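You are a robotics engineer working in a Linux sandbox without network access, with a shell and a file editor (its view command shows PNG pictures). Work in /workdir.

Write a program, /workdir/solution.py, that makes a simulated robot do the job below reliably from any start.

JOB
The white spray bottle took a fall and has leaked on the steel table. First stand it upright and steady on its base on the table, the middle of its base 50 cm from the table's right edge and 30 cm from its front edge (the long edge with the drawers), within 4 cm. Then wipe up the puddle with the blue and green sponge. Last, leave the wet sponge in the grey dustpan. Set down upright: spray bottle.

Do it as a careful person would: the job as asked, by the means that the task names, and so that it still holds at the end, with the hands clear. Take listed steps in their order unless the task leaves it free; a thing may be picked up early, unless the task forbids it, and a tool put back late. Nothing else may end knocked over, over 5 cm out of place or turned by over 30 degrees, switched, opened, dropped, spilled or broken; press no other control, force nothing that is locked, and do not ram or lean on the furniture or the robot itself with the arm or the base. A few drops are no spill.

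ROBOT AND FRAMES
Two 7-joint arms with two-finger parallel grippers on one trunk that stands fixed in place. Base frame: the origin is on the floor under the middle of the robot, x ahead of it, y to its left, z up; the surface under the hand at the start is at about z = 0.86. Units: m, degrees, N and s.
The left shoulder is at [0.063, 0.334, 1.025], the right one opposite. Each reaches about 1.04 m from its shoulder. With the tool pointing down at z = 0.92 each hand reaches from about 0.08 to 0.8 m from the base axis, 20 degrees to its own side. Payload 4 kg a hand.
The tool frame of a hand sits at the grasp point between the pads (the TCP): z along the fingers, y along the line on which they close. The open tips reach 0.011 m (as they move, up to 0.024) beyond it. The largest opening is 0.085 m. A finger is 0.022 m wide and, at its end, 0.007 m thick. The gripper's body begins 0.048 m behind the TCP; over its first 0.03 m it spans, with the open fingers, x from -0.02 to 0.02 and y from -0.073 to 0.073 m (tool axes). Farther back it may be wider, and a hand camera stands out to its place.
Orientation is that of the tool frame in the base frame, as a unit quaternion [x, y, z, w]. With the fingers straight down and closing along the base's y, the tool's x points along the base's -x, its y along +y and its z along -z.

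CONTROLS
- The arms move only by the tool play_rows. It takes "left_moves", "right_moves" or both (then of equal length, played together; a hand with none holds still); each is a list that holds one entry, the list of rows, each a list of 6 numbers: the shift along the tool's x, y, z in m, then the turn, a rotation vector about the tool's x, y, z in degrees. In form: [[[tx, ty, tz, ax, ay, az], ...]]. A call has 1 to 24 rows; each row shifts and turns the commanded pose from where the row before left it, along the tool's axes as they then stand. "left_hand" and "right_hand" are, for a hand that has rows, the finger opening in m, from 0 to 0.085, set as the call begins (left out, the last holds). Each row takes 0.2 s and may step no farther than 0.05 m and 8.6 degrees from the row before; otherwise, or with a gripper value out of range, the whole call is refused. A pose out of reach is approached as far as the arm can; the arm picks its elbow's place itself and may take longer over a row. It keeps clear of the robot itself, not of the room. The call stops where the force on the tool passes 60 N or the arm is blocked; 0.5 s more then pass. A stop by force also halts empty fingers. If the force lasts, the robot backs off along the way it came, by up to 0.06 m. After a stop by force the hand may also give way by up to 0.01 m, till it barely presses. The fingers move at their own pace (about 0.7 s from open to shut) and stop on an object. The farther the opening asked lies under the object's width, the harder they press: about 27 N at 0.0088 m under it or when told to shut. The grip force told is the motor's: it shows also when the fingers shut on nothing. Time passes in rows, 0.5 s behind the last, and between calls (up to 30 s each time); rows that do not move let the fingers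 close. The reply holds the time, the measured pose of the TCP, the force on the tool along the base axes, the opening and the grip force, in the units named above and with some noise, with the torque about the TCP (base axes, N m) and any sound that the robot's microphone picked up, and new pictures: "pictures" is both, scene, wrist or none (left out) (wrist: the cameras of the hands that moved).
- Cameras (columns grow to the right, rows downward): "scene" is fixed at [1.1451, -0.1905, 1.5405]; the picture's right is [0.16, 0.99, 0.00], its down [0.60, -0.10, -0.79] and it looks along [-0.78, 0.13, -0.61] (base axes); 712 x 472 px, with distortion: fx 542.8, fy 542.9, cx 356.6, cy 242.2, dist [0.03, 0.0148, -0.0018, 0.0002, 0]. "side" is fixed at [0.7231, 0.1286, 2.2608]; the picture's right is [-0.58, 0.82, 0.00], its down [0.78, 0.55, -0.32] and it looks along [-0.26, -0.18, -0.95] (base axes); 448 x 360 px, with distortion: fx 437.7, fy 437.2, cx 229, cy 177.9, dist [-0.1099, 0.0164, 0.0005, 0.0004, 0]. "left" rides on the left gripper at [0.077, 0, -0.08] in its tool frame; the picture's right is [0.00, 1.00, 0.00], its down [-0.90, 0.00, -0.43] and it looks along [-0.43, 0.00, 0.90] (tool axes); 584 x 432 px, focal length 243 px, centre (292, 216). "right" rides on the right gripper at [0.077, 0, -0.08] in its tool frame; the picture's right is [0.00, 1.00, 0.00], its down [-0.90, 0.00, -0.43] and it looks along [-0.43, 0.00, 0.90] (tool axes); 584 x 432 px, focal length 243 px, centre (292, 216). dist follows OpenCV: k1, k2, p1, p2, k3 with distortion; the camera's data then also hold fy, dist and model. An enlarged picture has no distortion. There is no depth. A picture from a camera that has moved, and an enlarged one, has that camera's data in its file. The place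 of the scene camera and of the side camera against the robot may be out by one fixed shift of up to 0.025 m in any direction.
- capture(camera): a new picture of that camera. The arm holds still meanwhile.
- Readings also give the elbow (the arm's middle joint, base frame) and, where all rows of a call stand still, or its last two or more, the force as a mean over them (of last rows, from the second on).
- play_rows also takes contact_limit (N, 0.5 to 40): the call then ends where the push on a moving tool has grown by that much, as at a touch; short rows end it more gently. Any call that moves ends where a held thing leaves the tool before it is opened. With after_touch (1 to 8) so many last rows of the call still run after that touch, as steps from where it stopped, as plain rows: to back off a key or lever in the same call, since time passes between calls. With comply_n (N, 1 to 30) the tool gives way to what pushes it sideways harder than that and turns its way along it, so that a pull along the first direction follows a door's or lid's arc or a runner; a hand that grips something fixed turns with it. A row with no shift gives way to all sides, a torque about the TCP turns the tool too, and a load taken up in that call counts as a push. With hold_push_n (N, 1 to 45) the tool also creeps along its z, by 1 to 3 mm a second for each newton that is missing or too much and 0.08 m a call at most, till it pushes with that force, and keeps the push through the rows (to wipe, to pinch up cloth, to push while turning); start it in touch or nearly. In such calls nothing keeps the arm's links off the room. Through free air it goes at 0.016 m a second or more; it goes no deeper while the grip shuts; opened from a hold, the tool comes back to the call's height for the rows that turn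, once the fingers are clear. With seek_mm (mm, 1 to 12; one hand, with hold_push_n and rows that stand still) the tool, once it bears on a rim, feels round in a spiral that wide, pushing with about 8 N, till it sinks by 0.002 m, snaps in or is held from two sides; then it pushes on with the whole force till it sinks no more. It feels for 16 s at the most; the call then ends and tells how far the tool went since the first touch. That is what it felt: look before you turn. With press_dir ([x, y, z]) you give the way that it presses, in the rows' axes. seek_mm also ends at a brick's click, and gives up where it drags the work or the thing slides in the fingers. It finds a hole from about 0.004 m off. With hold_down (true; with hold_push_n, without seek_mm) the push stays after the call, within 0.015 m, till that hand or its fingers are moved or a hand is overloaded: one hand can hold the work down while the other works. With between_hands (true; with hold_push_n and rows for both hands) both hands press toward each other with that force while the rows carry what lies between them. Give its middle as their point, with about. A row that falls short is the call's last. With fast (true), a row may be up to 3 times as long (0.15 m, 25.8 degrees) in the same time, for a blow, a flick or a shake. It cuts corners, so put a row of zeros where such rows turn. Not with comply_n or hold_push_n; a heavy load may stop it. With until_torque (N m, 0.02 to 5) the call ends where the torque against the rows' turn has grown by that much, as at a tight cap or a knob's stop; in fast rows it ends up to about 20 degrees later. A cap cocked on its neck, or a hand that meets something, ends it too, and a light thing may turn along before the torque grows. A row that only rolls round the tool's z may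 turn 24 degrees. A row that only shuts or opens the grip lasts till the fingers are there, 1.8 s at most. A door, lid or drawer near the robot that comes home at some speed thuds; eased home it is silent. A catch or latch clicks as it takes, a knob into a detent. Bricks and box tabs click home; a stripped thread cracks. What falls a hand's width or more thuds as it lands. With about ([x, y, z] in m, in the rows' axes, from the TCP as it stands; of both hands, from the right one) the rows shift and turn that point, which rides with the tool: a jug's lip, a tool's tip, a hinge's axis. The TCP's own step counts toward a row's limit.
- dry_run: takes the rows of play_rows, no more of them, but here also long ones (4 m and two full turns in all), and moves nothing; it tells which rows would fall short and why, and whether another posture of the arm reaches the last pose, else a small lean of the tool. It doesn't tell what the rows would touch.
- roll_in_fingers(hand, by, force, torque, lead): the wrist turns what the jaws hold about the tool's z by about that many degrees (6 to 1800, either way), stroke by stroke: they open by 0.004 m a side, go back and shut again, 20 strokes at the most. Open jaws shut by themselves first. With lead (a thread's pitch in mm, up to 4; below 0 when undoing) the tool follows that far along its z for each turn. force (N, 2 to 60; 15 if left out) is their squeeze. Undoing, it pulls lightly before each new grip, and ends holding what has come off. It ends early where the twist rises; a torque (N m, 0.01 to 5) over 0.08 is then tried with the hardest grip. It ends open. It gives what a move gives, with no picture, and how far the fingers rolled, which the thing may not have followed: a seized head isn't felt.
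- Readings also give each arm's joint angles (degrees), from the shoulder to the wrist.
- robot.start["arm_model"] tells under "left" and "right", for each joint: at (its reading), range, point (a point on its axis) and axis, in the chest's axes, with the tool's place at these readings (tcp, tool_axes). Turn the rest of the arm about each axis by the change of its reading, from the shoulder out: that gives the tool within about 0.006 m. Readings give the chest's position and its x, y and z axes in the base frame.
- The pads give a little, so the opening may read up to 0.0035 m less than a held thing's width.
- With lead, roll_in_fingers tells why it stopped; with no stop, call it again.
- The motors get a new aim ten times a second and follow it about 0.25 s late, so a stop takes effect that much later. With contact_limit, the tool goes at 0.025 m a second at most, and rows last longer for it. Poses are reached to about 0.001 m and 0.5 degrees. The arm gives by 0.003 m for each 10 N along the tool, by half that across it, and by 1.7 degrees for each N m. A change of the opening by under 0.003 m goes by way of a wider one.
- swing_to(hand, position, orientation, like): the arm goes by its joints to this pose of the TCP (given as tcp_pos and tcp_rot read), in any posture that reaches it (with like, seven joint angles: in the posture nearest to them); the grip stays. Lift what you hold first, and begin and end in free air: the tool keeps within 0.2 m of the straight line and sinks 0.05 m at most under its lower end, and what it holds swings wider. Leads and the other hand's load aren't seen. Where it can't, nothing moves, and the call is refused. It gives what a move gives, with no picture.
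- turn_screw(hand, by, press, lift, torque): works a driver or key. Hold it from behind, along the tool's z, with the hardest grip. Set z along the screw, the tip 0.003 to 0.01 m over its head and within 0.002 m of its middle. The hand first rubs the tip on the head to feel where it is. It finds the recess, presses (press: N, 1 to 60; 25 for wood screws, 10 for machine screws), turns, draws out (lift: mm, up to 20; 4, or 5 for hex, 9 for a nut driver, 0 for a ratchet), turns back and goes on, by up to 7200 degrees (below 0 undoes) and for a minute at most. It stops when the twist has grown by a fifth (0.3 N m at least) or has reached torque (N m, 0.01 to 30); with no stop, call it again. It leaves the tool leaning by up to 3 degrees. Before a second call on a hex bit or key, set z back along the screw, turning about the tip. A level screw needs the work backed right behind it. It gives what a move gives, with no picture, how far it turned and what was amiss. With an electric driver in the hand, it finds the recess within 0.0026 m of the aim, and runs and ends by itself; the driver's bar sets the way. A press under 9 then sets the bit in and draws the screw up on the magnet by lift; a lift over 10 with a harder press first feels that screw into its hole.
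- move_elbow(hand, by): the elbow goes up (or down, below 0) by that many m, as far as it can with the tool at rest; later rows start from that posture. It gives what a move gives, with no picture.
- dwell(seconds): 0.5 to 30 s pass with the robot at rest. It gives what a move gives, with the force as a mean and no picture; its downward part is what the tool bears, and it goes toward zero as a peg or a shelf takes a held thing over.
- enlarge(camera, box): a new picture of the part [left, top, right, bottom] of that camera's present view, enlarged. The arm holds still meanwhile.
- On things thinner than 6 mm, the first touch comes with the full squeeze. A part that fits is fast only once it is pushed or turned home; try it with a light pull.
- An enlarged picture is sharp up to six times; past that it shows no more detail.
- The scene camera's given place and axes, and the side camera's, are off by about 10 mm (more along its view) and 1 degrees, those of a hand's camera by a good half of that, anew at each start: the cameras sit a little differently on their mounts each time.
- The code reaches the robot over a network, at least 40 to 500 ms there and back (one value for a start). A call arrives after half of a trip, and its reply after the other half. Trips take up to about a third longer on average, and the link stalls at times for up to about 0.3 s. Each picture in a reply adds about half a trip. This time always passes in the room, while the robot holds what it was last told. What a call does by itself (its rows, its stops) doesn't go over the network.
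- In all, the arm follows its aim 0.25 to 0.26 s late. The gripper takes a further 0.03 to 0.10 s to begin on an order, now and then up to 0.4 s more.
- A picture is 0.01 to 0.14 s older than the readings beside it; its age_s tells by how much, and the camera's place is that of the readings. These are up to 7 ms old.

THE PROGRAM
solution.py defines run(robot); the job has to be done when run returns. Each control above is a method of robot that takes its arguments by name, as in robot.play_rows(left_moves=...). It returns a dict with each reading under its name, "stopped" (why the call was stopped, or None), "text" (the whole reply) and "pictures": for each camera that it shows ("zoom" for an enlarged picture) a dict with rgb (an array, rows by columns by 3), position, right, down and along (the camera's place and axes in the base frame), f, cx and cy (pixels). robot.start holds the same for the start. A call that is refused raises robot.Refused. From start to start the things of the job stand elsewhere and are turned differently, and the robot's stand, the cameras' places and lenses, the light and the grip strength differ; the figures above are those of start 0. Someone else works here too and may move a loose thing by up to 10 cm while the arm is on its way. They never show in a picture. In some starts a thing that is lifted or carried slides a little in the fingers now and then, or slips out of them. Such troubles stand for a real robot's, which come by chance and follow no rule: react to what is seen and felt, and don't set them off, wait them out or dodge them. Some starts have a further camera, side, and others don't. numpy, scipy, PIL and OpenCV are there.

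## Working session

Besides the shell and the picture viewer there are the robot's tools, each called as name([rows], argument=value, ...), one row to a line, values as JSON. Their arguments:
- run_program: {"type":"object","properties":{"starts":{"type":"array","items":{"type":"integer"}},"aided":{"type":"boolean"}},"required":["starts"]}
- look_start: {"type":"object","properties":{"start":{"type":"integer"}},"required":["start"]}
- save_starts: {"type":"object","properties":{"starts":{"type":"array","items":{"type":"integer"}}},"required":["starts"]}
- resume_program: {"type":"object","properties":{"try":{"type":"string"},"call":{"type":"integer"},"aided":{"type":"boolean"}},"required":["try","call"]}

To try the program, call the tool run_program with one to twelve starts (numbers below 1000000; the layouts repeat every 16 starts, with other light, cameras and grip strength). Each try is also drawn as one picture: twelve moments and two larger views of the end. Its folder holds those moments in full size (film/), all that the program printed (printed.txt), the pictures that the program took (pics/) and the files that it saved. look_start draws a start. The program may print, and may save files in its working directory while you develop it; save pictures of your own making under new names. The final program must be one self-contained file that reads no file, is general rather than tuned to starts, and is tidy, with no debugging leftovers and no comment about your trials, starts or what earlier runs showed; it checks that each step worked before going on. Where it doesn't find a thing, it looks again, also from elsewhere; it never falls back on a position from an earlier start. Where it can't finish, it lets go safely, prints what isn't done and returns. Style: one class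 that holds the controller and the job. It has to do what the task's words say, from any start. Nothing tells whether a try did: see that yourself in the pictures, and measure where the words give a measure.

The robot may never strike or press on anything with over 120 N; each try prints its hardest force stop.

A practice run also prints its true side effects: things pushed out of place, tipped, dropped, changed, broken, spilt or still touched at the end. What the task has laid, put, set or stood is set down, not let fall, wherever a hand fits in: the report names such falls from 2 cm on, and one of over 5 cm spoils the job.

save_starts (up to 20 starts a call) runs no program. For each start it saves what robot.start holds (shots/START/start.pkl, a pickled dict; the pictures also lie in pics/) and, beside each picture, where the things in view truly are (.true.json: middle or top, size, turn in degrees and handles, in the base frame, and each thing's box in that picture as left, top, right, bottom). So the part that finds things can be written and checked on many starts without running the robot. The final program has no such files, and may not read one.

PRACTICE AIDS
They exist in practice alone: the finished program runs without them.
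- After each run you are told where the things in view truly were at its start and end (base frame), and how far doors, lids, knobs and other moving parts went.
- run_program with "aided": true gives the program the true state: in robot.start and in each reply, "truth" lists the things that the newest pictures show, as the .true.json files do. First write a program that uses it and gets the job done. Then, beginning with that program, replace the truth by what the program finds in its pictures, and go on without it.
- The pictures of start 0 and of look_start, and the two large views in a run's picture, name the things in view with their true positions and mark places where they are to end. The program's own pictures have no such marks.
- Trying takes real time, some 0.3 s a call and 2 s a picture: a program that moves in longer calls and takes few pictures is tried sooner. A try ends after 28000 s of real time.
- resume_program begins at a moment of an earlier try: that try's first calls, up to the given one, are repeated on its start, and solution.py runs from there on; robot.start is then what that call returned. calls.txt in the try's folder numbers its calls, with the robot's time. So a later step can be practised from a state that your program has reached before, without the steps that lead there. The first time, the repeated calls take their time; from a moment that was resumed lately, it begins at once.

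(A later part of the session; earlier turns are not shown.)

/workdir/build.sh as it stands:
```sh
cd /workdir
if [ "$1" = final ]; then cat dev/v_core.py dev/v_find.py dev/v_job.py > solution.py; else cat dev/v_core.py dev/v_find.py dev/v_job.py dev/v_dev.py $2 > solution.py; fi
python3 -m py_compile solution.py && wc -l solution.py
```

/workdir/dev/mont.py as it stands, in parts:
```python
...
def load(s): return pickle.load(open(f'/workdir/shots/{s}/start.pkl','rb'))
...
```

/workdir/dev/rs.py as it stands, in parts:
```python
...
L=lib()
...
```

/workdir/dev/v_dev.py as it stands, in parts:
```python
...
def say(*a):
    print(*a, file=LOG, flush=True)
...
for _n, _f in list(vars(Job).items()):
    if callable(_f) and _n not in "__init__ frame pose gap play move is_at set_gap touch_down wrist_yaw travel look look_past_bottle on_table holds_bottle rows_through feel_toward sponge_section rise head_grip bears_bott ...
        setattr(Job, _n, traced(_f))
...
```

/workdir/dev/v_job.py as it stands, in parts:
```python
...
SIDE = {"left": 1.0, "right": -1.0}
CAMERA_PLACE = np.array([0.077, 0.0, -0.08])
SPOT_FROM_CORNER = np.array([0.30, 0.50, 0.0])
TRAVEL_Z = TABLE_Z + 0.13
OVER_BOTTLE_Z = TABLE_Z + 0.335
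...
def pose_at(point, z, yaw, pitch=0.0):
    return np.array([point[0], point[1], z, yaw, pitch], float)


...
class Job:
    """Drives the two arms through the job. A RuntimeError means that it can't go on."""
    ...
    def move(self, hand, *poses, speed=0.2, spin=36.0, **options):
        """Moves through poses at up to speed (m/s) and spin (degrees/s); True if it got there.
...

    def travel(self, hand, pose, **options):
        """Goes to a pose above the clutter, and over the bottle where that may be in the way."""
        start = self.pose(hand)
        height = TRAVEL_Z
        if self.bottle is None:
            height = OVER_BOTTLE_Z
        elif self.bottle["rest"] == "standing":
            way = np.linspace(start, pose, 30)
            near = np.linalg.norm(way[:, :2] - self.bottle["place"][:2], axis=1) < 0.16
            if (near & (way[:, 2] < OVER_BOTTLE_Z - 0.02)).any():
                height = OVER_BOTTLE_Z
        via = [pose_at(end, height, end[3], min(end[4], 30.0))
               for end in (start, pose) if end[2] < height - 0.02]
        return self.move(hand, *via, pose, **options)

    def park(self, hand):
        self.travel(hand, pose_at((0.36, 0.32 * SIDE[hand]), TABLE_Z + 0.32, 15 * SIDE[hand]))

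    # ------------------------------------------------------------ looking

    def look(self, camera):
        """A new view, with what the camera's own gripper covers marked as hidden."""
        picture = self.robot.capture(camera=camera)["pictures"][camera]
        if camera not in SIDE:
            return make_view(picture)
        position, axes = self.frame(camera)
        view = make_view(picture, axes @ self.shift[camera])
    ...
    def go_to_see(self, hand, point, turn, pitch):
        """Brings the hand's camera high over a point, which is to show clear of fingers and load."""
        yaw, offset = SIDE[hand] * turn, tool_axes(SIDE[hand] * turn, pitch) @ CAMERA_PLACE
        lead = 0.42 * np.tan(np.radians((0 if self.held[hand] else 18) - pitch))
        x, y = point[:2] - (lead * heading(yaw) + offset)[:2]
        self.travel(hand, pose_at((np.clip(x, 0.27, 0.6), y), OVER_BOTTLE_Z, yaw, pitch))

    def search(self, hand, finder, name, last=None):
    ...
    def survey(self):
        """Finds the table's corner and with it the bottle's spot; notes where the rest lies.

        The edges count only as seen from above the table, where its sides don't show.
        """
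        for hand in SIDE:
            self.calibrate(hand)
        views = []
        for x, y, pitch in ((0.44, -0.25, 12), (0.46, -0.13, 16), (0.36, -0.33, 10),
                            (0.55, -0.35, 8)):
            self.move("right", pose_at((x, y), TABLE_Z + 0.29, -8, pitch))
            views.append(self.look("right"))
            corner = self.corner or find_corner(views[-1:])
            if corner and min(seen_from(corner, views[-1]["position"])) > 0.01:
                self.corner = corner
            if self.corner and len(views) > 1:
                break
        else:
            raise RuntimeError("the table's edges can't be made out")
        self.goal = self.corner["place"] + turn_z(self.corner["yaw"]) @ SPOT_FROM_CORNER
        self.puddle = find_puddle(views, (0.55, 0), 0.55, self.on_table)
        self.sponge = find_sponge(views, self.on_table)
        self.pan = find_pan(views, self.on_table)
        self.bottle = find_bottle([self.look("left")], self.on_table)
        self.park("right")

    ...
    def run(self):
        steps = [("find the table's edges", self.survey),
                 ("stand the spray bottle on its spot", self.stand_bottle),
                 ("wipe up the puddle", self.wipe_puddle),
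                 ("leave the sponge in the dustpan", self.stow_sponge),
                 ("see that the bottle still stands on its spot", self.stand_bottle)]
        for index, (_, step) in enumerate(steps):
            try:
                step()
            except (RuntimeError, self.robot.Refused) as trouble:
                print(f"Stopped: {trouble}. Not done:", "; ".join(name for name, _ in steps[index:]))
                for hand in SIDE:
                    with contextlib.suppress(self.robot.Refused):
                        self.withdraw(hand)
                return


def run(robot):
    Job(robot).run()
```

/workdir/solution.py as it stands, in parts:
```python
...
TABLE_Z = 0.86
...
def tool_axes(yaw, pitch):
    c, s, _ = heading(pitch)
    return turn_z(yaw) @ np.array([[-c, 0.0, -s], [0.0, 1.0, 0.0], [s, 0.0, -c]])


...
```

View /workdir/runs/012_start10/film.png

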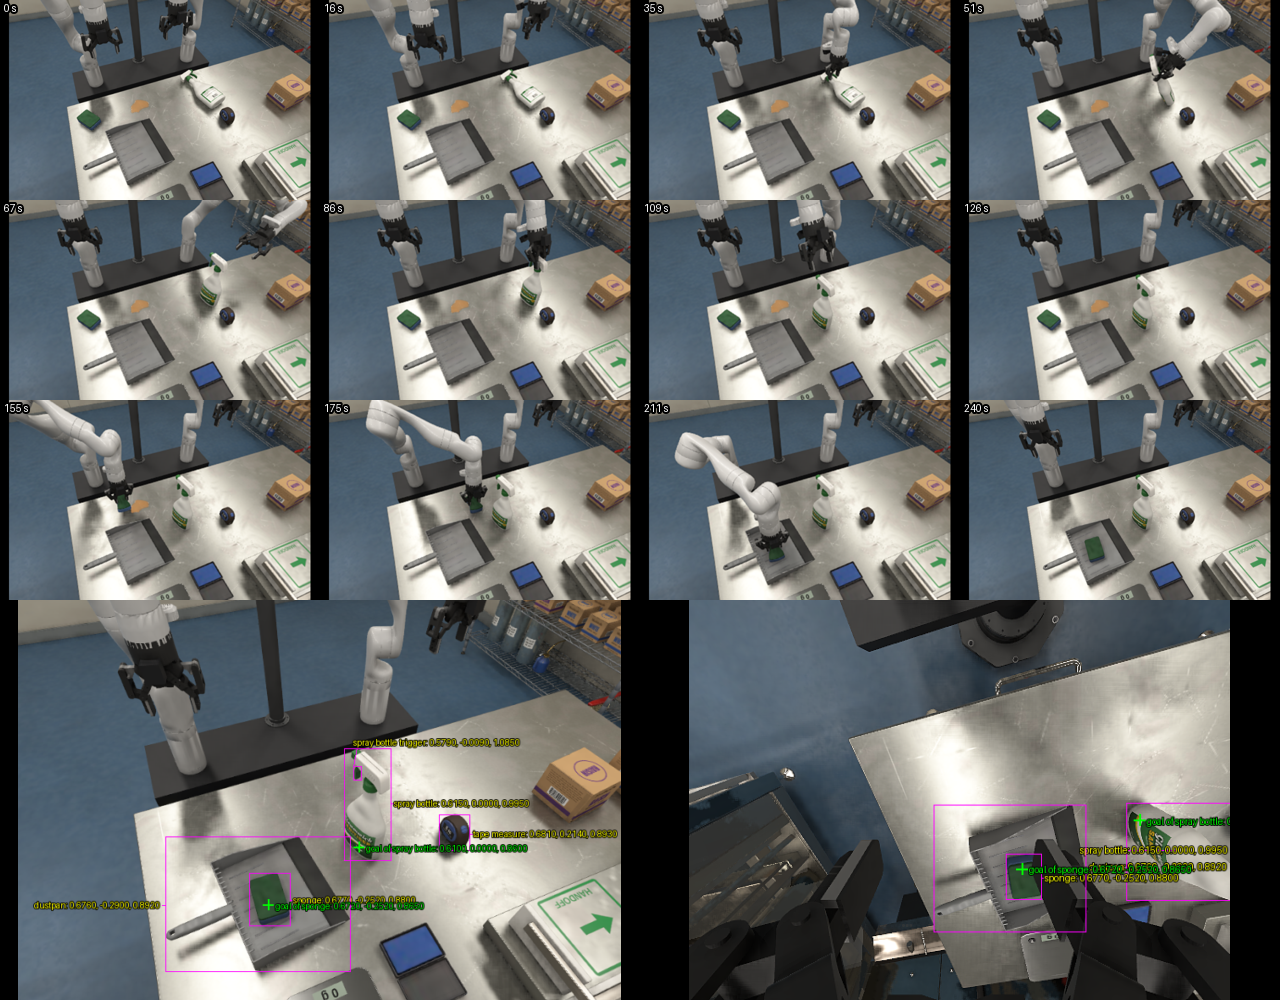

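```bash
cd /workdir && head -60 runs/012_start16/log.txt | cut -c1-200; grep -n "blocked" runs/012_start16/calls.txt runs/012_start16/log.txt | cut -c1-500; ls runs/012_start16/film
```

```text
> survey
> calibrate
    2.0 l n7 [0.379 0.201 1.159] y5 p0 F[-0.4, 0.1, -0.1] T[-0.03, 0.0, -0.04] g0.085/0.0 j[25, 4, 4, 81, 0, 94, 153]  
    shot 0 left spray bottle:[0.37, 0.132, 0.888] y-75.0 t91 sponge:[0.349, -0.273, 0.876] yNone tNone dustpan:[0.562, -0.373, 0.892] y88.0 t0
    3.6 l n4 [0.422 0.249 1.162] y10 p10 F[-0.9, -0.2, -0.9] T[-0.05, 0.04, -0.01] g0.085/0.0 j[16, 14, 9, 68, -5, 106, 162]  
    shot 1 left spray bottle:[0.37, 0.132, 0.888] y-75.0 t91 sponge:[0.349, -0.273, 0.876] yNone tNone dustpan:[0.562, -0.373, 0.892] y88.0 t0
    5.6 l n6 [0.399 0.24  1.16 ] y25 p-5 F[0.1, 0.0, 0.3] T[-0.04, 0.02, 0.02] g0.085/0.0 j[24, 2, 7, 83, 3, 90, 137]  
    shot 2 left spray bottle:[0.37, 0.132, 0.888] y-75.0 t91 sponge:[0.349, -0.273, 0.876] yNone tNone dustpan:[0.562, -0.373, 0.892] y88.0 t0
  = camera_shift (array([ 0.003, -0.001,  0.001]), np.float32(0.35352468)) 0.89s
> calibrate
    8.0 r n4 [ 0.38  -0.201  1.161] y-5 p0 F[-0.3, -0.7, -0.6] T[-0.02, 0.02, 0.03] g0.085/0.1 j[-36, 17, -80, 79, 17, 97, 134]  
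    shot 3 right spray bottle:[0.37, 0.132, 0.888] y-75.0 t91 sponge:[0.349, -0.273, 0.876] yNone tNone dustpan:[0.562, -0.373, 0.892] y88.0 t0
    9.6 r n4 [ 0.421 -0.249  1.158] y-10 p10 F[0.4, -0.3, 0.7] T[-0.01, -0.01, 0.01] g0.085/0.0 j[-30, 28, -72, 67, 20, 108, 134]  
    shot 4 right spray bottle:[0.37, 0.132, 0.888] y-75.0 t91 sponge:[0.349, -0.273, 0.876] yNone tNone dustpan:[0.562, -0.373, 0.892] y88.0 t0
    11.6 r n6 [ 0.4   -0.24   1.161] y-25 p-5 F[-0.2, 0.1, 1.1] T[-0.03, -0.01, -0.02] g0.085/0.0 j[-44, 11, -75, 81, 14, 92, 125]  
    shot 5 right spray bottle:[0.37, 0.132, 0.888] y-75.0 t91 sponge:[0.349, -0.273, 0.876] yNone tNone dustpan:[0.562, -0.373, 0.892] y88.0 t0
  = camera_shift (array([-0.003,  0.002,  0.003]), np.float32(0.30349934)) 0.92s
    14.7 r n7 [ 0.441 -0.25   1.15 ] y-8 p12 F[-0.4, -0.6, 0.0] T[-0.01, -0.01, 0.02] g0.085/0.2 j[-25, 32, -70, 63, 22, 110, 135]  
    shot 6 right spray bottle:[0.37, 0.132, 0.888] y-75.0 t91 sponge:[0.349, -0.273, 0.876] yNone tNone dustpan:[0.562, -0.373, 0.892] y88.0 t0
  = find_corner < [ 0.208 -0.497] -0.2 sc 139.38 > 0.15s
    16.9 r n6 [ 0.459 -0.128  1.15 ] y-8 p16 F[-0.4, 0.4, 0.4] T[-0.01, -0.01, 0.0] g0.085/0.0 j[-1, 40, -63, 47, 23, 117, 123]  
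    shot 7 right spray bottle:[0.37, 0.132, 0.888] y-75.0 t91 sponge:[0.349, -0.273, 0.876] yNone tNone dustpan:[0.562, -0.373, 0.892] y88.0 t0
  = find_puddle pts1442 [ 0.342 -0.153  0.86 ] [0.082 0.102 0.   ] 0.04s
  = find_sponge <flat [ 0.346 -0.272] 170.3 sc 5904.82 {2: 0.93, 3: 0.64, 6: -0.05}> 0.03s
  = find_pan < [ 0.559 -0.333] 87.0 sc 2.03 [ 1.     0.5    0.4    0.188  0.226 -0.118 -0.164]> 0.65s
    shot 8 left spray bottle:[0.37, 0.132, 0.888] y-75.0 t91 sponge:[0.349, -0.273, 0.876] yNone tNone dustpan:[0.562, -0.373, 0.892] y88.0 t0
  = find_bottle None 0.20s
> park
    19.5 r n11 [ 0.459 -0.13   1.168] y-8 p16 F[0.0, 0.4, 0.8] T[-0.01, -0.01, 0.0] g0.085/0.1 j[10, 32, -25, 44, 2, 117, 139]  
> stand_bottle
> search
    shot 9 scene spray bottle:[0.37, 0.132, 0.888] y-75.0 t91 sponge:[0.349, -0.273, 0.876] yNone tNone dustpan:[0.562, -0.373, 0.892] y88.0 t0
  = find_bottle <lying [0.277 0.145] 15.6 sc 254.06 {1: -0.01, 2: 0.75, 4: 0.52, 6: -0.01}> 0.25s
    22.3 l n9 [0.269 0.122 1.194] y10 p-10 F[0.1, 0.0, 0.0] T[-0.01, 0.06, -0.02] g0.085/0.1 j[39, -5, -12, 85, 7, 95, 119]  
    shot 10 left spray bottle:[0.37, 0.132, 0.888] y-75.0 t91 sponge:[0.349, -0.273, 0.876] yNone tNone dustpan:[0.562, -0.373, 0.892] y88.0 t0
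  = find_bottle <lying [0.315 0.115] 13.8 sc 608.27 {1: -0.0, 2: 0.69, 4: 0.2, 6: -0.0}> 0.22s
  = search <lying [0.315 0.115] 13.8 sc 608.27 {1: -0.0, 2: 0.69, 4: 0.2, 6: -0.0}> 
> grip_lying_bottle
    25.1 l n9 [0.315 0.115 0.99 ] y14 p0 F[0.9, -0.5, 0.6] T[0.0, 0.01, -0.02] g0.085/0.0 j[33, 7, -7, 109, 0, 62, 125]  
    shot 11 left spray bottle:[0.37, 0.132, 0.888] y-75.0 t91 sponge:[0.349, -0.273, 0.876] yNone tNone dustpan:[0.562, -0.373, 0.892] y88.0 t0
  = find_bottle <lying [0.317 0.115] 14.7 sc 2402.11 {1: -0.0, 2: 0.72, 4: 0.45, 6: -0.0}> 0.25s
> close_on_bottle
    27.2 l n5 [0.317 0.114 0.943] y15 p-0 F[-0.3, 0.4, -0.3] T[0.01, -0.02, 0.05] g0.046/0.0 j[36, 11, -3, 114, 1, 53, 124]  
> bottle_has_stayed
    shot 12 left spray bottle:[0.37, 0.132, 0.888] y-75.0 t91 sponge:[0.349, -0.273, 0.876] yNone tNone dustpan:[0.562, -0.373, 0.892] y88.0 t0
  = bottle_has_stayed True 
    30.4 l n12 [0.317 0.116 0.888] y15 p-0 F[-0.5, -0.3, 0.2] T[-0.02, -0.01, -0.01] g0.046/0.1 j[36, 16, -4, 120, 1, 43, 123]  
> bottle_has_stayed
    shot 13 left spray bottle:[0.37, 0.132, 0.888] y-75.0 t91 sponge:[0.349, -0.273, 0.876] yNone tNone dustpan:[0.562, -0.373, 0.892] y88.0 t0
  = bottle_has_stayed True 
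    32.2 l n3 [0.317 0.116 0.888] y15 p-0 F[-0.3, 0.8, 0.2] T[0.05, 0.0, -0.04] g0.030/40.8 j[36, 16, -4, 120, 1, 42, 123]  
  = close_on_bottle True 
  = grip_lying_bottle True 
> raise_bottle
    36.2 l n17 [0.318 0.115 1.013] y15 p18 F[1.2, 1.0, -4.3] T[-0.1, 0.0, -0.02] g0.030/40.7 j[24, 15, -4, 98, -11, 80, 139]  
    40.4 l n18 [0.412 0.065 1.038] y69 p34 F[0.3, -0.1, -2.1] T[0.05, 0.12, 0.06] g0.030/40.8 j[17, 19, 4, 94, -36, 75, 110]  
    44.6 l n18 [0.444 0.158 1.052] y105 p68 F[-0.5, -0.8, 2.7] T[0.03, -0.13, -0.04] g0.030/40.6 j[-8, 19, 13, 124, -75, 79, 144]  
> hang_bottle
    45.6 l n2 [0.443 0.158 1.056] y105 p68 F[-0.2, 0.5, -7.0] T[0.07, -0.03, 0.01] g0.030/40.8 j[-7, 18, 13, 124, -74, 79, 142]  
    46.6 l n2 [0.443 0.158 1.064] y105 p68 F[-0.2, -0.8, -8.5] T[0.06, 0.02, 0.05] g0.030/40.4 j[-7, 17, 13, 123, -74, 79, 141]  
runs/012_start16/log.txt:103:    85.6 l n11 [0.49  0.005 1.146] y19 p-22 F[1.7, 0.4, 0.2] T[-0.03, 0.15, 0.07] g0.076/0.2 j[43, 30, -14, 53, 30, 97, 111] STOP stopped in row 11 (left hand): the arm was blocked (hand on the other arm); the commanded pose is now the measured one stops so far: 1
00_0s.png
01_12s.png
02_25s.png
03_36s.png
04_58s.png
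05_69s.png
06_89s.png
07_104s.png
08_126s.png
09_147s.png
10_174s.png
11_184s.png
```

View /workdir/runs/012_start16/film.png

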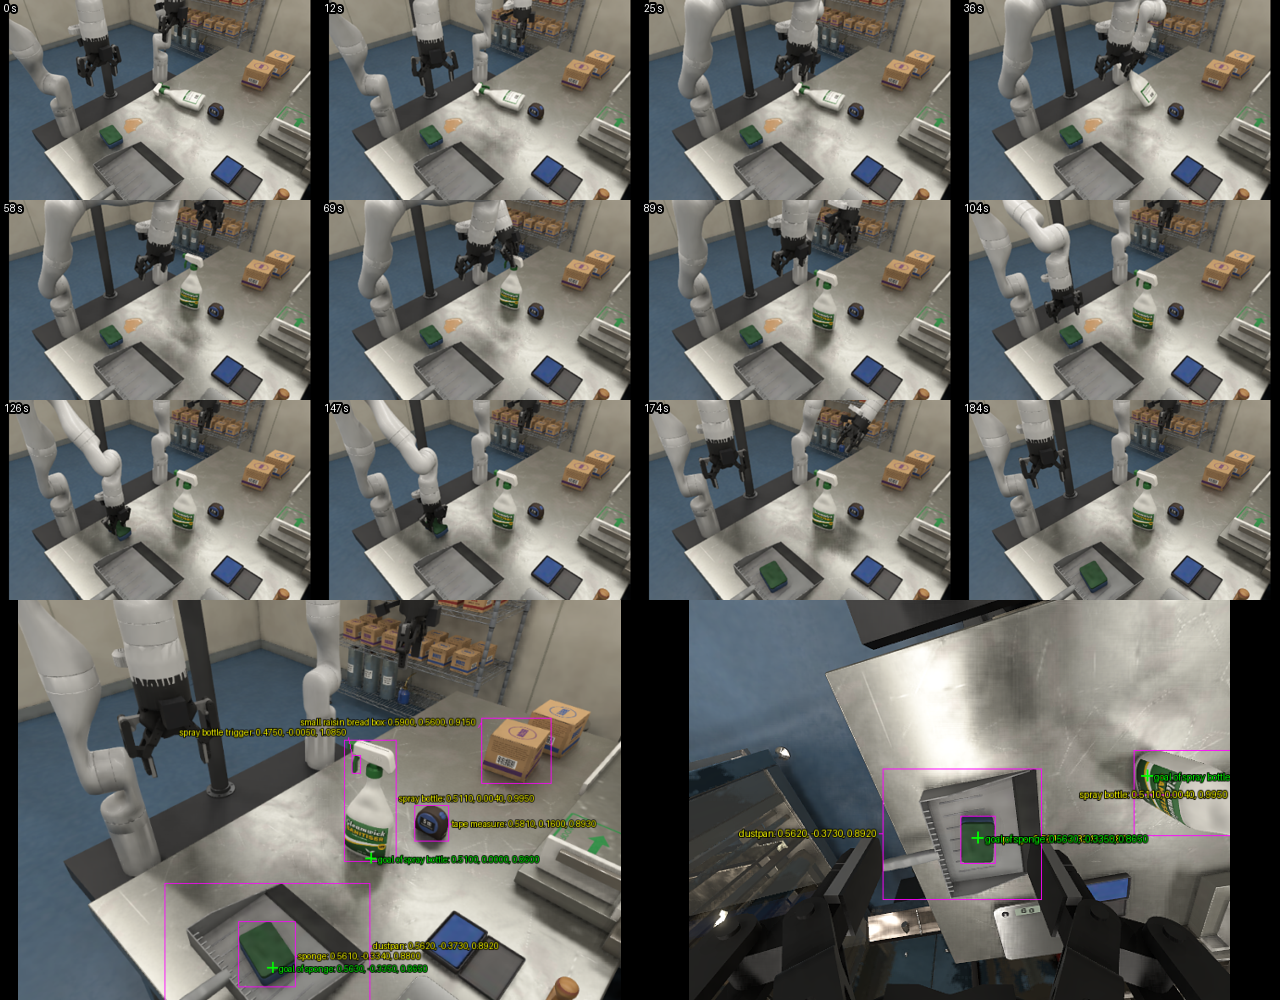

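```bash
cd /workdir && cat > dev/reach.py <<'EOF'
import pickle, numpy as np, glob, re, sys
sys.path.insert(0,'dev')
from rs import L
s=pickle.load(open('shots/0/start.pkl','rb'))
for h in ('left','right'):
    m=s['arm_model'][h]
    P=np.array(m['point']); print(h, m['range']); 
    print(P, m['tcp'])
    print(np.linalg.norm(P[3]-P[1]), np.linalg.norm(P[5]-P[3]), np.linalg.norm(np.array(m['tcp'])-P[5]))
sh={'l':np.array(s['chest position'])+s['arm_model']['left']['point'][1],'r':np.array(s['chest position'])+s['arm_model']['right']['point'][1]}
print(sh)
rows=[]
for f in glob.glob('runs/01*/log.txt'):
    for l in open(f):
        m=re.match(r'\s+[\d.]+ ([lr]) n\d+ \[([^\]]*)\] y(-?\d+) p(-?\d+) .* j\[([^\]]*)\]',l)
        if m:
            p=np.array(m[2].split(),float); z=L['tool_axes'](float(m[3]),float(m[4]))[:,2]; j=[int(a) for a in m[5].split(',')]
            w=p-0.31*z-sh[m[1]]; d=np.linalg.norm(w)
            bend=np.degrees(np.arccos(w@z/d)-np.arccos(np.clip((d*d+0.3143**2-0.4208**2)/(2*d*0.3143),-1,1)))
            rows.append((j[5],bend,d,j[3],f[5:16],m[1],p,m[3],m[4]))
rows.sort(key=lambda r:-r[0])
for r in rows[:30]: print(r[0],round(r[1]),round(r[2],3),*r[3:])
rows.sort(key=lambda r:-r[2])
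print()
for r in rows[:10]: print(r[0],round(r[1]),round(r[2],3),*r[3:])
EOF
python3 dev/reach.py
```

```text
left [[-175.0, 175.0], [-126.0, 126.0], [-175.0, 175.0], [2.0, 145.0], [-175.0, 175.0], [-117.0, 117.0], [-175.0, 175.0]]
[[ 0.06    0.33   -0.1284]
 [ 0.0631  0.3344  0.    ]
 [ 0.1477  0.2832  0.1858]
 [ 0.2248  0.2218  0.3718]
 [ 0.3787  0.0934  0.4293]
 [ 0.4589  0.0306  0.4585]
 [ 0.4588  0.0304  0.291 ]] [0.4588, 0.0304, 0.149]
0.42078603826648053 0.3144473564843565 0.30950008077543373
right [[-175.0, 175.0], [-126.0, 126.0], [-175.0, 175.0], [2.0, 145.0], [-175.0, 175.0], [-117.0, 117.0], [-175.0, 175.0]]
[[ 0.06   -0.33   -0.1284]
 [ 0.0654 -0.3298  0.    ]
 [ 0.0732 -0.3703  0.2064]
 [ 0.0706 -0.4062  0.4138]
 [ 0.2234 -0.2835  0.4849]
 [ 0.3031 -0.2235  0.5206]
 [ 0.3029 -0.2233  0.3531]] [0.3028, -0.2233, 0.2111]
0.4208259022446218 0.31439112582895845 0.3095002100160838
{'l': array([0.0631, 0.3343, 1.0248]), 'r': array([ 0.0654, -0.3299,  1.0248])}
118 123 0.736 8 012_start10 l [0.573 0.024 1.198] 31 -15
118 118 0.726 18 011_start16 r [0.345 0.162 1.169] -21 -0
118 119 0.728 17 011_start16 r [0.345 0.165 1.169] -20 -0
118 119 0.731 12 011_start16 r [0.37  0.168 1.183] -2 -8
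118 115 0.729 8 010_start10 r [ 0.671 -0.252  1.113] -4 0
118 116 0.73 7 010_start10 r [ 0.671 -0.256  1.116] -6 -0
118 115 0.728 9 010_start10 r [ 0.663 -0.248  1.122] -9 -0
118 117 0.724 16 010_start15 r [ 0.633 -0.322  1.164] -9 -0
118 116 0.732 5 010_start14 r [ 0.685 -0.316  1.104] -10 -0
118 114 0.73 5 010_start11 r [ 0.683 -0.274  1.1  ] -10 -0
117 119 0.73 16 012_start10 l [ 0.463 -0.075  1.195] 31 -15
117 123 0.732 19 012_start10 l [ 0.473 -0.046  1.196] 40 -10
117 114 0.732 2 010_start13 r [ 0.701 -0.355  1.078] -10 -0
117 114 0.666 47 010_start16 r [ 0.459 -0.128  1.15 ] -8 16
117 113 0.666 48 011_start16 r [ 0.459 -0.129  1.15 ] -8 16
117 118 0.726 19 011_start16 r [0.35  0.16  1.168] -20 0
117 118 0.726 18 011_start16 r [0.347 0.164 1.167] -21 -1
117 119 0.731 13 011_start16 r [0.37  0.169 1.182] -3 -8
117 118 0.725 18 011_start16 r [0.351 0.16  1.167] -21 -0
117 119 0.727 17 011_start16 r [0.348 0.164 1.167] -21 -0
117 119 0.731 12 011_start16 r [0.368 0.17  1.182] -3 -8
117 118 0.725 19 011_start16 r [0.348 0.162 1.167] -20 0
117 118 0.725 18 011_start16 r [0.346 0.163 1.167] -21 -0
117 119 0.727 18 011_start16 r [0.345 0.163 1.17 ] -20 -0
117 118 0.725 18 011_start16 r [0.35  0.16  1.167] -20 0
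117 118 0.726 18 011_start16 r [0.348 0.164 1.166] -21 -1
117 113 0.728 8 010_start10 r [ 0.676 -0.249  1.103] -4 -0
117 114 0.729 8 010_start10 r [ 0.675 -0.255  1.108] -6 -0
117 116 0.726 14 010_start10 r [ 0.643 -0.241  1.146] -8 -0
117 111 0.671 48 011_start10 l [0.509 0.269 1.19 ] 67 30

118 123 0.736 8 012_start10 l [0.573 0.024 1.198] 31 -15
117 114 0.732 2 010_start13 r [ 0.701 -0.355  1.078] -10 -0
118 116 0.732 5 010_start14 r [ 0.685 -0.316  1.104] -10 -0
117 123 0.732 19 012_start10 l [ 0.473 -0.046  1.196] 40 -10
117 119 0.731 13 011_start16 r [0.37  0.169 1.182] -3 -8
117 119 0.731 12 011_start16 r [0.368 0.17  1.182] -3 -8
118 119 0.731 12 011_start16 r [0.37  0.168 1.183] -2 -8
117 119 0.73 16 012_start10 l [ 0.463 -0.075  1.195] 31 -15
118 116 0.73 7 010_start10 r [ 0.671 -0.256  1.116] -6 -0
118 114 0.73 5 010_start11 r [ 0.683 -0.274  1.1  ] -10 -0
```

```bash
cd /workdir && cp dev/v_job.py dev/v_job_old4.py && python3 - <<'EOF'
import re
p='dev/v_job.py'; s=open(p).read()
s=s.replace('''CAMERA_PLACE = np.array([0.077, 0.0, -0.08])
''','''UPPER_ARM, FOREARM, HAND_LENGTH = 0.421, 0.314, 0.31
CAMERA_PLACE = np.array([0.077, 0.0, -0.08])
''')
old=s[s.index('    def travel(self'):s.index('    # ------------------------------------------------------------ looking')]
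new='''    def within_reach(self, hand, pose):
        """The pose, drawn in level toward the shoulder as far as the elbow and the wrist need."""
        fingers = tool_axes(*pose[3:])[:, 2]
        for _ in range(60):
            wrist = pose[:3] - HAND_LENGTH * fingers - self.shoulder[hand]
            span = np.linalg.norm(wrist)
            cosine = (span ** 2 + FOREARM ** 2 - UPPER_ARM ** 2) / (2 * span * FOREARM)
            bend = np.degrees(np.arccos(wrist @ fingers / span) - np.arccos(min(cosine, 1.0)))
            if span < 0.72 and bend < 109:
                break
            pose = pose - pose_at(0.005 * wrist / np.hypot(*wrist[:2]), 0, 0)
        return pose

    def travel(self, hand, pose, **options):
        """Goes to a pose above the clutter, and over the bottle where that may be in the way."""
        start = self.pose(hand)
        height = TRAVEL_Z
        if self.bottle is None:
            height = OVER_BOTTLE_Z
        elif self.bottle["rest"] == "standing":
            way = np.linspace(start, pose, 30)
            near = np.linalg.norm(way[:, :2] - self.bottle["place"][:2], axis=1) < 0.16
            if (near & (way[:, 2] < OVER_BOTTLE_Z - 0.02)).any():
                height = OVER_BOTTLE_Z
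        ends = [end if end[2] > height - 0.02 else pose_at(end, height, end[3], min(end[4], 30.0))
                for end in (start, pose)]
        via = [self.within_reach(hand, step) for step in np.linspace(*ends, 12)]
        return self.move(hand, *via, pose, **options)

    def park(self, hand):
        rest = pose_at((0.36, 0.32 * SIDE[hand]), TABLE_Z + 0.32, 15 * SIDE[hand])
        if not (self.travel(hand, rest) or self.travel(hand, rest)):
            raise RuntimeError(f"the {hand} hand can't get clear")

'''
s=s.replace(old,new)
s=s.replace('''        self.travel(hand, pose_at((np.clip(x, 0.27, 0.6), y), OVER_BOTTLE_Z, yaw, pitch))
''','''        pose = pose_at((max(x, 0.27), y), OVER_BOTTLE_Z, yaw, pitch)
        self.travel(hand, self.within_reach(hand, pose))
''')
s=s.replace('''                    with contextlib.suppress(self.robot.Refused):''','''                    with contextlib.suppress(RuntimeError, self.robot.Refused):''')
s=s.replace('''            self.move("right", pose_at((x, y), TABLE_Z + 0.29, -8, pitch))
''','''            self.move("right", self.within_reach("right", pose_at((x, y), TABLE_Z + 0.29, -8, pitch)))
''')
open(p,'w').write(s)
p='dev/v_dev.py'; s=open(p).read()
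s=s.replace('"__init__ frame','"within_reach __init__ frame')
s=s.replace('''def run(robot):
    spy''','''_move = Job.move
def _logged_move(self, hand, *poses, **k):
    ok = _move(self, hand, *poses, **k)
    if not ok and "contact_limit" not in k: say("  = SHORT", hand, poses[-1], self.pose(hand), "False")
    return ok
Job.move = _logged_move
def run(robot):
    spy''')
open(p,'w').write(s)
EOF
sh build.sh && python3 -c "import ast;ast.parse(open('solution.py').read())"
```

```text
1220 solution.py
```

run_program(starts=[17,18,19,20,21,22,23,24,25,26,27,28], aided=true)

```text
start 17: the program ran to its end; ended at 234 s after 125 calls; force stops 0; side effects: none; picture: runs/013_start17/film.png
truly, at the start (base frame, m): spray bottle middle [0.345, 0.3, 0.887], turned -86.0 degrees; buffer table top [0.65, 0.26, 0.86], turned -90.0 degrees; sponge middle [0.313, -0.315, 0.876]; dustpan top [0.62, -0.23, 0.865], turned -90.0 degrees; dustpan middle [0.62, -0.192, 0.892], turned -90.0 degrees; spray bottle trigger middle [0.253, 0.33, 0.885], turned to -0.0 degrees (shut 0.0, open 20.0); tape measure middle [0.571, 0.3, 0.893], turned 1.0 degrees
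truly, at the end (base frame, m): spray bottle middle [0.565, 0.053, 0.995], turned 15.0 degrees; buffer table top [0.65, 0.26, 0.86], turned -90.0 degrees; sponge middle [0.622, -0.232, 0.88]; dustpan top [0.62, -0.23, 0.865], turned -90.0 degrees; spray bottle trigger middle [0.529, 0.043, 1.085], turned to -0.0 degrees (shut 0.0, open 20.0); tape measure middle [0.571, 0.3, 0.893], turned 1.0 degrees; dustpan middle [0.62, -0.192, 0.892], turned -90.0 degrees
truly, parts that move: spray bottle trigger turns from 0 (shut) to 20 (open) degrees: -0 at the start, -0 to -0 on the way, -0 at the end; supply drawer slides from 0 (shut) to 360 (open) mm: 0 at the start, 0 to 0 on the way, 0 at the end; kitchen scale tare button slides from 0 (shut) to 2 (open) mm: -0 at the start, -0 to -0 on the way, -0 at the end; tool drawer slides from 0 (shut) to 360 (open) mm: 0 at the start, 0 to 0 on the way, 0 at the end
goal [0.566 0.051 0.86 ] bottle <standing [0.569 0.05 ] 110.0 sc 1503.04 {1: -0.01

start 18: the program ran to its end; ended at 196 s after 107 calls; force stops 0; side effects: none; picture: runs/013_start18/film.png
truly, at the start (base frame, m): spray bottle middle [0.42, 0.202, 0.888], turned -75.0 degrees; buffer table top [0.65, 0.26, 0.86], turned -90.0 degrees; sponge middle [0.407, -0.257, 0.876]; dustpan top [0.621, -0.326, 0.865], turned -94.0 degrees; spray bottle trigger middle [0.323, 0.215, 0.888], turned to -0.0 degrees (shut 0.0, open 20.0); tape measure middle [0.631, 0.23, 0.893], turned 1.0 degrees
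truly, at the end (base frame, m): spray bottle middle [0.566, 0.054, 0.995], turned 15.0 degrees; buffer table top [0.65, 0.26, 0.86], turned -90.0 degrees; sponge middle [0.628, -0.332, 0.88]; dustpan top [0.621, -0.326, 0.865], turned -94.0 degrees; spray bottle trigger middle [0.53, 0.044, 1.085], turned to -0.0 degrees (shut 0.0, open 20.0); dustpan middle [0.624, -0.288, 0.892], turned -94.0 degrees; tape measure middle [0.631, 0.23, 0.893], turned 1.0 degrees
truly, parts that move: spray bottle trigger turns from 0 (shut) to 20 (open) degrees: -0 at the start, -0 to -0 on the way, -0 at the end; supply drawer slides from 0 (shut) to 360 (open) mm: 0 at the start, 0 to 0 on the way, 0 at the end; kitchen scale tare button slides from 0 (shut) to 2 (open) mm: -0 at the start, -0 to -0 on the way, -0 at the end
goal [0.564 0.052 0.86 ] bottle <standing [0.568 0.05 ] 106.2 sc 1577.31 {1: -0.0,

start 19: the program ran to its end; ended at 325 s after 150 calls; force stops 0; side effects: none; picture: runs/013_start19/film.png
truly, at the start (base frame, m): spray bottle middle [0.337, 0.274, 0.887], turned -75.0 degrees; buffer table top [0.6, 0.26, 0.86], turned -90.0 degrees; sponge middle [0.327, -0.207, 0.876]; dustpan top [0.581, -0.233, 0.865], turned 83.0 degrees; spray bottle trigger middle [0.241, 0.286, 0.885], turned to -0.0 degrees (shut 0.0, open 20.0); tape measure middle [0.549, 0.3, 0.893], turned 1.0 degrees; dustpan middle [0.576, -0.271, 0.892], turned 83.0 degrees
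truly, at the end (base frame, m): spray bottle middle [0.509, 0.058, 0.995], turned 15.0 degrees; buffer table top [0.6, 0.26, 0.86], turned -90.0 degrees; sponge middle [0.58, -0.23, 0.88]; dustpan top [0.581, -0.233, 0.865], turned 83.0 degrees; spray bottle trigger middle [0.474, 0.048, 1.085], turned to -0.0 degrees (shut 0.0, open 20.0); tape measure middle [0.549, 0.3, 0.893], turned 1.0 degrees; dustpan middle [0.576, -0.271, 0.892], turned 83.0 degrees
truly, parts that move: spray bottle trigger turns from 0 (shut) to 20 (open) degrees: -0 at the start, -0 to -0 on the way, -0 at the end; supply drawer slides from 0 (shut) to 360 (open) mm: 0 at the start, 0 to 0 on the way, 0 at the end; kitchen scale tare button slides from 0 (shut) to 2 (open) mm: -0 at the start, -0 to -0 on the way, -0 at the end; tool drawer slides from 0 (shut) to 360 (open) mm: 0 at the start, 0 to 0 on the way, 0 at the end
goal [0.509 0.056 0.86 ] bottle <standing [0.512 0.054] 107.5 sc 1440.17 {1: -0.01

start 20: the program ran to its end; ended at 186 s after 97 calls; force stops 0; side effects: none; picture: runs/013_start20/film.png
truly, at the start (base frame, m): spray bottle middle [0.42, 0.238, 0.888], turned -75.0 degrees; buffer table top [0.65, 0.31, 0.86], turned -90.0 degrees; sponge middle [0.368, -0.241, 0.876]; dustpan top [0.68, -0.264, 0.865], turned -90.0 degrees; spray bottle trigger middle [0.323, 0.251, 0.888], turned to -0.0 degrees (shut 0.0, open 20.0); tape measure middle [0.631, 0.266, 0.893], turned 1.0 degrees
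truly, at the end (base frame, m): spray bottle middle [0.562, 0.101, 0.995], turned 15.0 degrees; buffer table top [0.65, 0.31, 0.86], turned -90.0 degrees; sponge middle [0.68, -0.262, 0.88]; dustpan top [0.68, -0.264, 0.865], turned -90.0 degrees; spray bottle trigger middle [0.527, 0.091, 1.085], turned to -0.0 degrees (shut 0.0, open 20.0); tape measure middle [0.631, 0.266, 0.893], turned 1.0 degrees; dustpan middle [0.68, -0.226, 0.892], turned -90.0 degrees
truly, parts that move: spray bottle trigger turns from 0 (shut) to 20 (open) degrees: -0 at the start, -0 to -0 on the way, -0 at the end; supply drawer slides from 0 (shut) to 360 (open) mm: 0 at the start, 0 to 0 on the way, 0 at the end; kitchen scale tare button slides from 0 (shut) to 2 (open) mm: -0 at the start, -0 to -0 on the way, -0 at the end
goal [0.565 0.101 0.86 ] bottle <standing [0.566 0.102] 102.8 sc 1661.15 {1: -0.0,

start 21: the program ran to its end; ended at 213 s after 100 calls; force stops 0; side effects: none; picture: runs/013_start21/film.png
truly, at the start (base frame, m): spray bottle middle [0.42, 0.156, 0.888], turned -75.0 degrees; buffer table top [0.65, 0.21, 0.86], turned -90.0 degrees; sponge middle [0.442, -0.273, 0.876]; dustpan top [0.68, -0.346, 0.865], turned -90.0 degrees; spray bottle trigger middle [0.323, 0.169, 0.888], turned to -0.0 degrees (shut 0.0, open 20.0); tape measure middle [0.631, 0.184, 0.893], turned 1.0 degrees
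truly, at the end (base frame, m): spray bottle middle [0.565, 0.0, 0.995], turned 15.0 degrees; buffer table top [0.65, 0.21, 0.86], turned -90.0 degrees; sponge middle [0.685, -0.353, 0.88]; dustpan top [0.68, -0.346, 0.865], turned -90.0 degrees; spray bottle trigger middle [0.529, -0.01, 1.085], turned to -0.0 degrees (shut 0.0, open 20.0); tape measure middle [0.631, 0.184, 0.893], turned 1.0 degrees; dustpan middle [0.68, -0.308, 0.892], turned -90.0 degrees
truly, parts that move: spray bottle trigger turns from 0 (shut) to 20 (open) degrees: -0 at the start, -0 to -0 on the way, -0 at the end; supply drawer slides from 0 (shut) to 360 (open) mm: 0 at the start, 0 to 0 on the way, 0 at the end; tool drawer slides from 0 (shut) to 360 (open) mm: 0 at the start, 0 to 0 on the way, 0 at the end; kitchen scale tare button slides from 0 (shut) to 2 (open) mm: -0 at the start, -0 to -0 on the way, -0 at the end
goal [ 0.563 -0.001  0.86 ] bottle <standing [ 0.566 -0.004] 103.4 sc 1959.62 {1: -0.

start 22: the program ran to its end; ended at 195 s after 101 calls; force stops 0; side effects: none; picture: runs/013_start22/film.png
truly, at the start (base frame, m): spray bottle middle [0.391, 0.221, 0.888], turned -75.0 degrees; buffer table top [0.65, 0.21, 0.86], turned -90.0 degrees; sponge middle [0.431, -0.297, 0.876]; dustpan top [0.65, -0.28, 0.865], turned -90.0 degrees; spray bottle trigger middle [0.294, 0.233, 0.888], turned to -0.0 degrees (shut 0.0, open 20.0); tape measure middle [0.601, 0.25, 0.893], turned 1.0 degrees
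truly, at the end (base frame, m): spray bottle middle [0.558, 0.0, 0.995], turned 15.0 degrees; buffer table top [0.65, 0.21, 0.86], turned -90.0 degrees; sponge middle [0.65, -0.283, 0.88]; dustpan top [0.65, -0.28, 0.865], turned -90.0 degrees; spray bottle trigger middle [0.522, -0.01, 1.085], turned to -0.0 degrees (shut 0.0, open 20.0); tape measure middle [0.601, 0.25, 0.893], turned 1.0 degrees; dustpan middle [0.65, -0.242, 0.892], turned -90.0 degrees
truly, parts that move: spray bottle trigger turns from 0 (shut) to 20 (open) degrees: -0 at the start, -0 to -0 on the way, -0 at the end; supply drawer slides from 0 (shut) to 360 (open) mm: 0 at the start, 0 to 0 on the way, 0 at the end; tool drawer slides from 0 (shut) to 360 (open) mm: 0 at the start, 0 to 0 on the way, 0 at the end; kitchen scale tare button slides from 0 (shut) to 2 (open) mm: -0 at the start, -0 to -0 on the way, -0 at the end
goal [0.56  0.002 0.86 ] bottle <standing [ 0.561 -0.003] 104.1 sc 1321.37 {1: -0.

start 23: the program ran to its end; ended at 249 s after 128 calls; force stops 0; side effects: none; picture: runs/013_start23/film.png
truly, at the start (base frame, m): spray bottle middle [0.42, 0.209, 0.888], turned -75.0 degrees; buffer table top [0.65, 0.26, 0.86], turned -90.0 degrees; sponge middle [0.474, -0.313, 0.876]; dustpan top [0.68, -0.293, 0.865], turned -90.0 degrees; spray bottle trigger middle [0.323, 0.222, 0.888], turned to -0.0 degrees (shut 0.0, open 20.0); dustpan middle [0.68, -0.255, 0.892], turned -90.0 degrees; tape measure middle [0.631, 0.237, 0.893], turned 1.0 degrees
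truly, at the end (base frame, m): spray bottle middle [0.557, 0.051, 0.995], turned 15.0 degrees; buffer table top [0.65, 0.26, 0.86], turned -90.0 degrees; sponge middle [0.476, -0.315, 0.876]; dustpan top [0.68, -0.293, 0.865], turned -90.0 degrees; spray bottle trigger middle [0.522, 0.042, 1.085], turned to -0.0 degrees (shut 0.0, open 20.0); tape measure middle [0.631, 0.237, 0.893], turned 1.0 degrees; dustpan middle [0.68, -0.255, 0.892], turned -90.0 degrees
truly, parts that move: spray bottle trigger turns from 0 (shut) to 20 (open) degrees: -0 at the start, -0 to -0 on the way, -0 at the end; supply drawer slides from 0 (shut) to 360 (open) mm: 0 at the start, 0 to 0 on the way, 0 at the end; kitchen scale tare button slides from 0 (shut) to 2 (open) mm: -0 at the start, -0 to -0 on the way, -0 at the end
Stopped: the table stays wet. Not done: wipe up the puddle; leave the sponge in the dustpan; see that the bottle still stands on its spot
goal [0.56  0.051 0.86 ] bottle <standing [0.558 0.048] 101.9 sc 1567.53 {1: -0.0,

start 24: the program ran to its end; ended at 193 s after 101 calls; force stops 0; side effects: none; picture: runs/013_start24/film.png
truly, at the start (base frame, m): spray bottle middle [0.42, 0.211, 0.888], turned -75.0 degrees; sponge middle [0.369, -0.244, 0.876]; dustpan top [0.64, -0.335, 0.865], turned -94.0 degrees; spray bottle trigger middle [0.323, 0.224, 0.888], turned to -0.0 degrees (shut 0.0, open 20.0)
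truly, at the end (base frame, m): spray bottle middle [0.564, 0.05, 0.995], turned 15.0 degrees; sponge middle [0.642, -0.343, 0.88]; dustpan top [0.64, -0.335, 0.865], turned -94.0 degrees; spray bottle trigger middle [0.529, 0.041, 1.085], turned to -0.0 degrees (shut 0.0, open 20.0); tape measure middle [0.631, 0.239, 0.893], turned 1.0 degrees; dustpan middle [0.643, -0.297, 0.892], turned -94.0 degrees
truly, parts that move: spray bottle trigger turns from 0 (shut) to 20 (open) degrees: -0 at the start, -0 to -0 on the way, -0 at the end; supply drawer slides from 0 (shut) to 360 (open) mm: 0 at the start, 0 to 0 on the way, 0 at the end; kitchen scale tare button slides from 0 (shut) to 2 (open) mm: -0 at the start, -0 to -0 on the way, -0 at the end
goal [0.56  0.049 0.86 ] bottle <standing [0.569 0.046] 105.9 sc 1409.79 {1: -0.0,

start 25: the program ran to its end; ended at 229 s after 116 calls; force stops 0; side effects: none; picture: runs/013_start25/film.png
truly, at the start (base frame, m): spray bottle middle [0.39, 0.347, 0.887], turned -93.0 degrees; buffer table top [0.7, 0.31, 0.86], turned -90.0 degrees; sponge middle [0.39, -0.189, 0.876]; dustpan top [0.669, -0.18, 0.865], turned -90.0 degrees; spray bottle trigger middle [0.302, 0.388, 0.885], turned to -0.0 degrees (shut 0.0, open 20.0)
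truly, at the end (base frame, m): spray bottle middle [0.611, 0.101, 0.995], turned 11.0 degrees; buffer table top [0.7, 0.31, 0.86], turned -90.0 degrees; sponge middle [0.67, -0.179, 0.88]; dustpan top [0.669, -0.18, 0.865], turned -90.0 degrees; spray bottle trigger middle [0.575, 0.094, 1.085], turned to -0.0 degrees (shut 0.0, open 20.0); tape measure middle [0.62, 0.35, 0.893], turned 1.0 degrees
truly, parts that move: spray bottle trigger turns from 0 (shut) to 20 (open) degrees: -0 at the start, -0 to -0 on the way, -0 at the end; supply drawer slides from 0 (shut) to 360 (open) mm: 0 at the start, 0 to 0 on the way, 0 at the end; tool drawer slides from 0 (shut) to 360 (open) mm: 0 at the start, 0 to 0 on the way, 0 at the end; kitchen scale tare button slides from 0 (shut) to 2 (open) mm: -0 at the start, -0 to -0 on the way, -0 at the end; feed pusher slides from 0 (shut) to 1280 (open) mm: 0 at the start, 0 to 0 on the way, 0 at the end; packaging machine emergency stop slides from 0 (shut) to 8 (open) mm: 0 at the start, 0 to 0 on the way, 0 at the end
goal [0.614 0.104 0.86 ] bottle <standing [0.614 0.098] 100.6 sc 1573.75 {1: -0.0,

start 26: the program ran to its end; ended at 234 s after 99 calls; force stops 0; side effects: none; picture: runs/013_start26/film.png
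truly, at the start (base frame, m): spray bottle middle [0.47, 0.186, 0.888], turned -75.0 degrees; buffer table top [0.7, 0.21, 0.86], turned -90.0 degrees; sponge middle [0.448, -0.405, 0.876]; dustpan top [0.672, -0.252, 0.865], turned 96.0 degrees; spray bottle trigger middle [0.373, 0.199, 0.888], turned to -0.0 degrees (shut 0.0, open 20.0); dustpan middle [0.676, -0.29, 0.892], turned 96.0 degrees
truly, at the end (base frame, m): spray bottle middle [0.612, 0.001, 0.995], turned 17.0 degrees; buffer table top [0.7, 0.21, 0.86], turned -90.0 degrees; sponge middle [0.67, -0.25, 0.88]; dustpan top [0.672, -0.252, 0.865], turned 96.0 degrees; spray bottle trigger middle [0.577, -0.009, 1.085], turned to -0.0 degrees (shut 0.0, open 20.0); dustpan middle [0.676, -0.29, 0.892], turned 96.0 degrees; tape measure middle [0.681, 0.214, 0.893], turned 1.0 degrees
truly, parts that move: spray bottle trigger turns from 0 (shut) to 20 (open) degrees: -0 at the start, -0 to -0 on the way, -0 at the end; supply drawer slides from 0 (shut) to 360 (open) mm: 0 at the start, 0 to 0 on the way, 0 at the end; tool drawer slides from 0 (shut) to 360 (open) mm: 0 at the start, 0 to 0 on the way, 0 at the end; kitchen scale tare button slides from 0 (shut) to 2 (open) mm: -0 at the start, -0 to -0 on the way, -0 at the end
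goal [0.61 0.   0.86] bottle <standing [ 0.613 -0.003] 104.4 sc 1688.43 {1: -0.

start 27: the program ran to its end; ended at 224 s after 102 calls; force stops 0; side effects: none; picture: runs/013_start27/film.png
truly, at the start (base frame, m): spray bottle middle [0.451, 0.222, 0.888], turned -75.0 degrees; buffer table top [0.65, 0.21, 0.86], turned -90.0 degrees; sponge middle [0.363, -0.413, 0.876]; dustpan top [0.711, -0.28, 0.865], turned -90.0 degrees; spray bottle trigger middle [0.354, 0.235, 0.888], turned to -0.0 degrees (shut 0.0, open 20.0); tape measure middle [0.662, 0.25, 0.893], turned 1.0 degrees
truly, at the end (base frame, m): spray bottle middle [0.554, 0.007, 0.995], turned 16.0 degrees; buffer table top [0.65, 0.21, 0.86], turned -90.0 degrees; sponge middle [0.712, -0.282, 0.88]; dustpan top [0.711, -0.28, 0.865], turned -90.0 degrees; spray bottle trigger middle [0.519, -0.003, 1.085], turned to -0.0 degrees (shut 0.0, open 20.0); tape measure middle [0.662, 0.25, 0.893], turned 1.0 degrees
truly, parts that move: spray bottle trigger turns from 0 (shut) to 20 (open) degrees: -0 at the start, -0 to -0 on the way, -0 at the end; supply drawer slides from 0 (shut) to 360 (open) mm: 0 at the start, 0 to 0 on the way, 0 at the end; tool drawer slides from 0 (shut) to 360 (open) mm: 0 at the start, 0 to 0 on the way, 0 at the end; kitchen scale tare button slides from 0 (shut) to 2 (open) mm: -0 at the start, -0 to -0 on the way, -0 at the end; feed pusher slides from 0 (shut) to 1280 (open) mm: 0 at the start, 0 to 0 on the way, 0 at the end
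goal [0.555 0.004 0.86 ] bottle <standing [0.56  0.008] 107.5 sc 1418.12 {1: -0.0,

start 28: the program ran to its end; ended at 204 s after 105 calls; force stops 0; side effects: none; picture: runs/013_start28/film.png
truly, at the start (base frame, m): spray bottle middle [0.406, 0.272, 0.888], turned -75.0 degrees; buffer table top [0.6, 0.26, 0.86], turned -90.0 degrees; sponge middle [0.392, -0.254, 0.876]; dustpan top [0.628, -0.316, 0.865], turned -103.0 degrees; spray bottle trigger middle [0.309, 0.285, 0.888], turned to -0.0 degrees (shut 0.0, open 20.0); tape measure middle [0.617, 0.3, 0.893], turned 1.0 degrees
truly, at the end (base frame, m): spray bottle middle [0.516, 0.046, 0.995], turned 15.0 degrees; buffer table top [0.6, 0.26, 0.86], turned -90.0 degrees; sponge middle [0.63, -0.321, 0.88]; dustpan top [0.628, -0.316, 0.865], turned -103.0 degrees; spray bottle trigger middle [0.481, 0.037, 1.085], turned to -0.0 degrees (shut 0.0, open 20.0); tape measure middle [0.617, 0.3, 0.893], turned 1.0 degrees; dustpan middle [0.637, -0.279, 0.892], turned -103.0 degrees
truly, parts that move: spray bottle trigger turns from 0 (shut) to 20 (open) degrees: -0 at the start, -0 to -0 on the way, -0 at the end; supply drawer slides from 0 (shut) to 360 (open) mm: 0 at the start, 0 to 0 on the way, 0 at the end; kitchen scale tare button slides from 0 (shut) to 2 (open) mm: -0 at the start, -0 to -0 on the way, -0 at the end
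goal [0.515 0.046 0.86 ] bottle <standing [0.52  0.041] 106.9 sc 1689.79 {1: -0.0,
```

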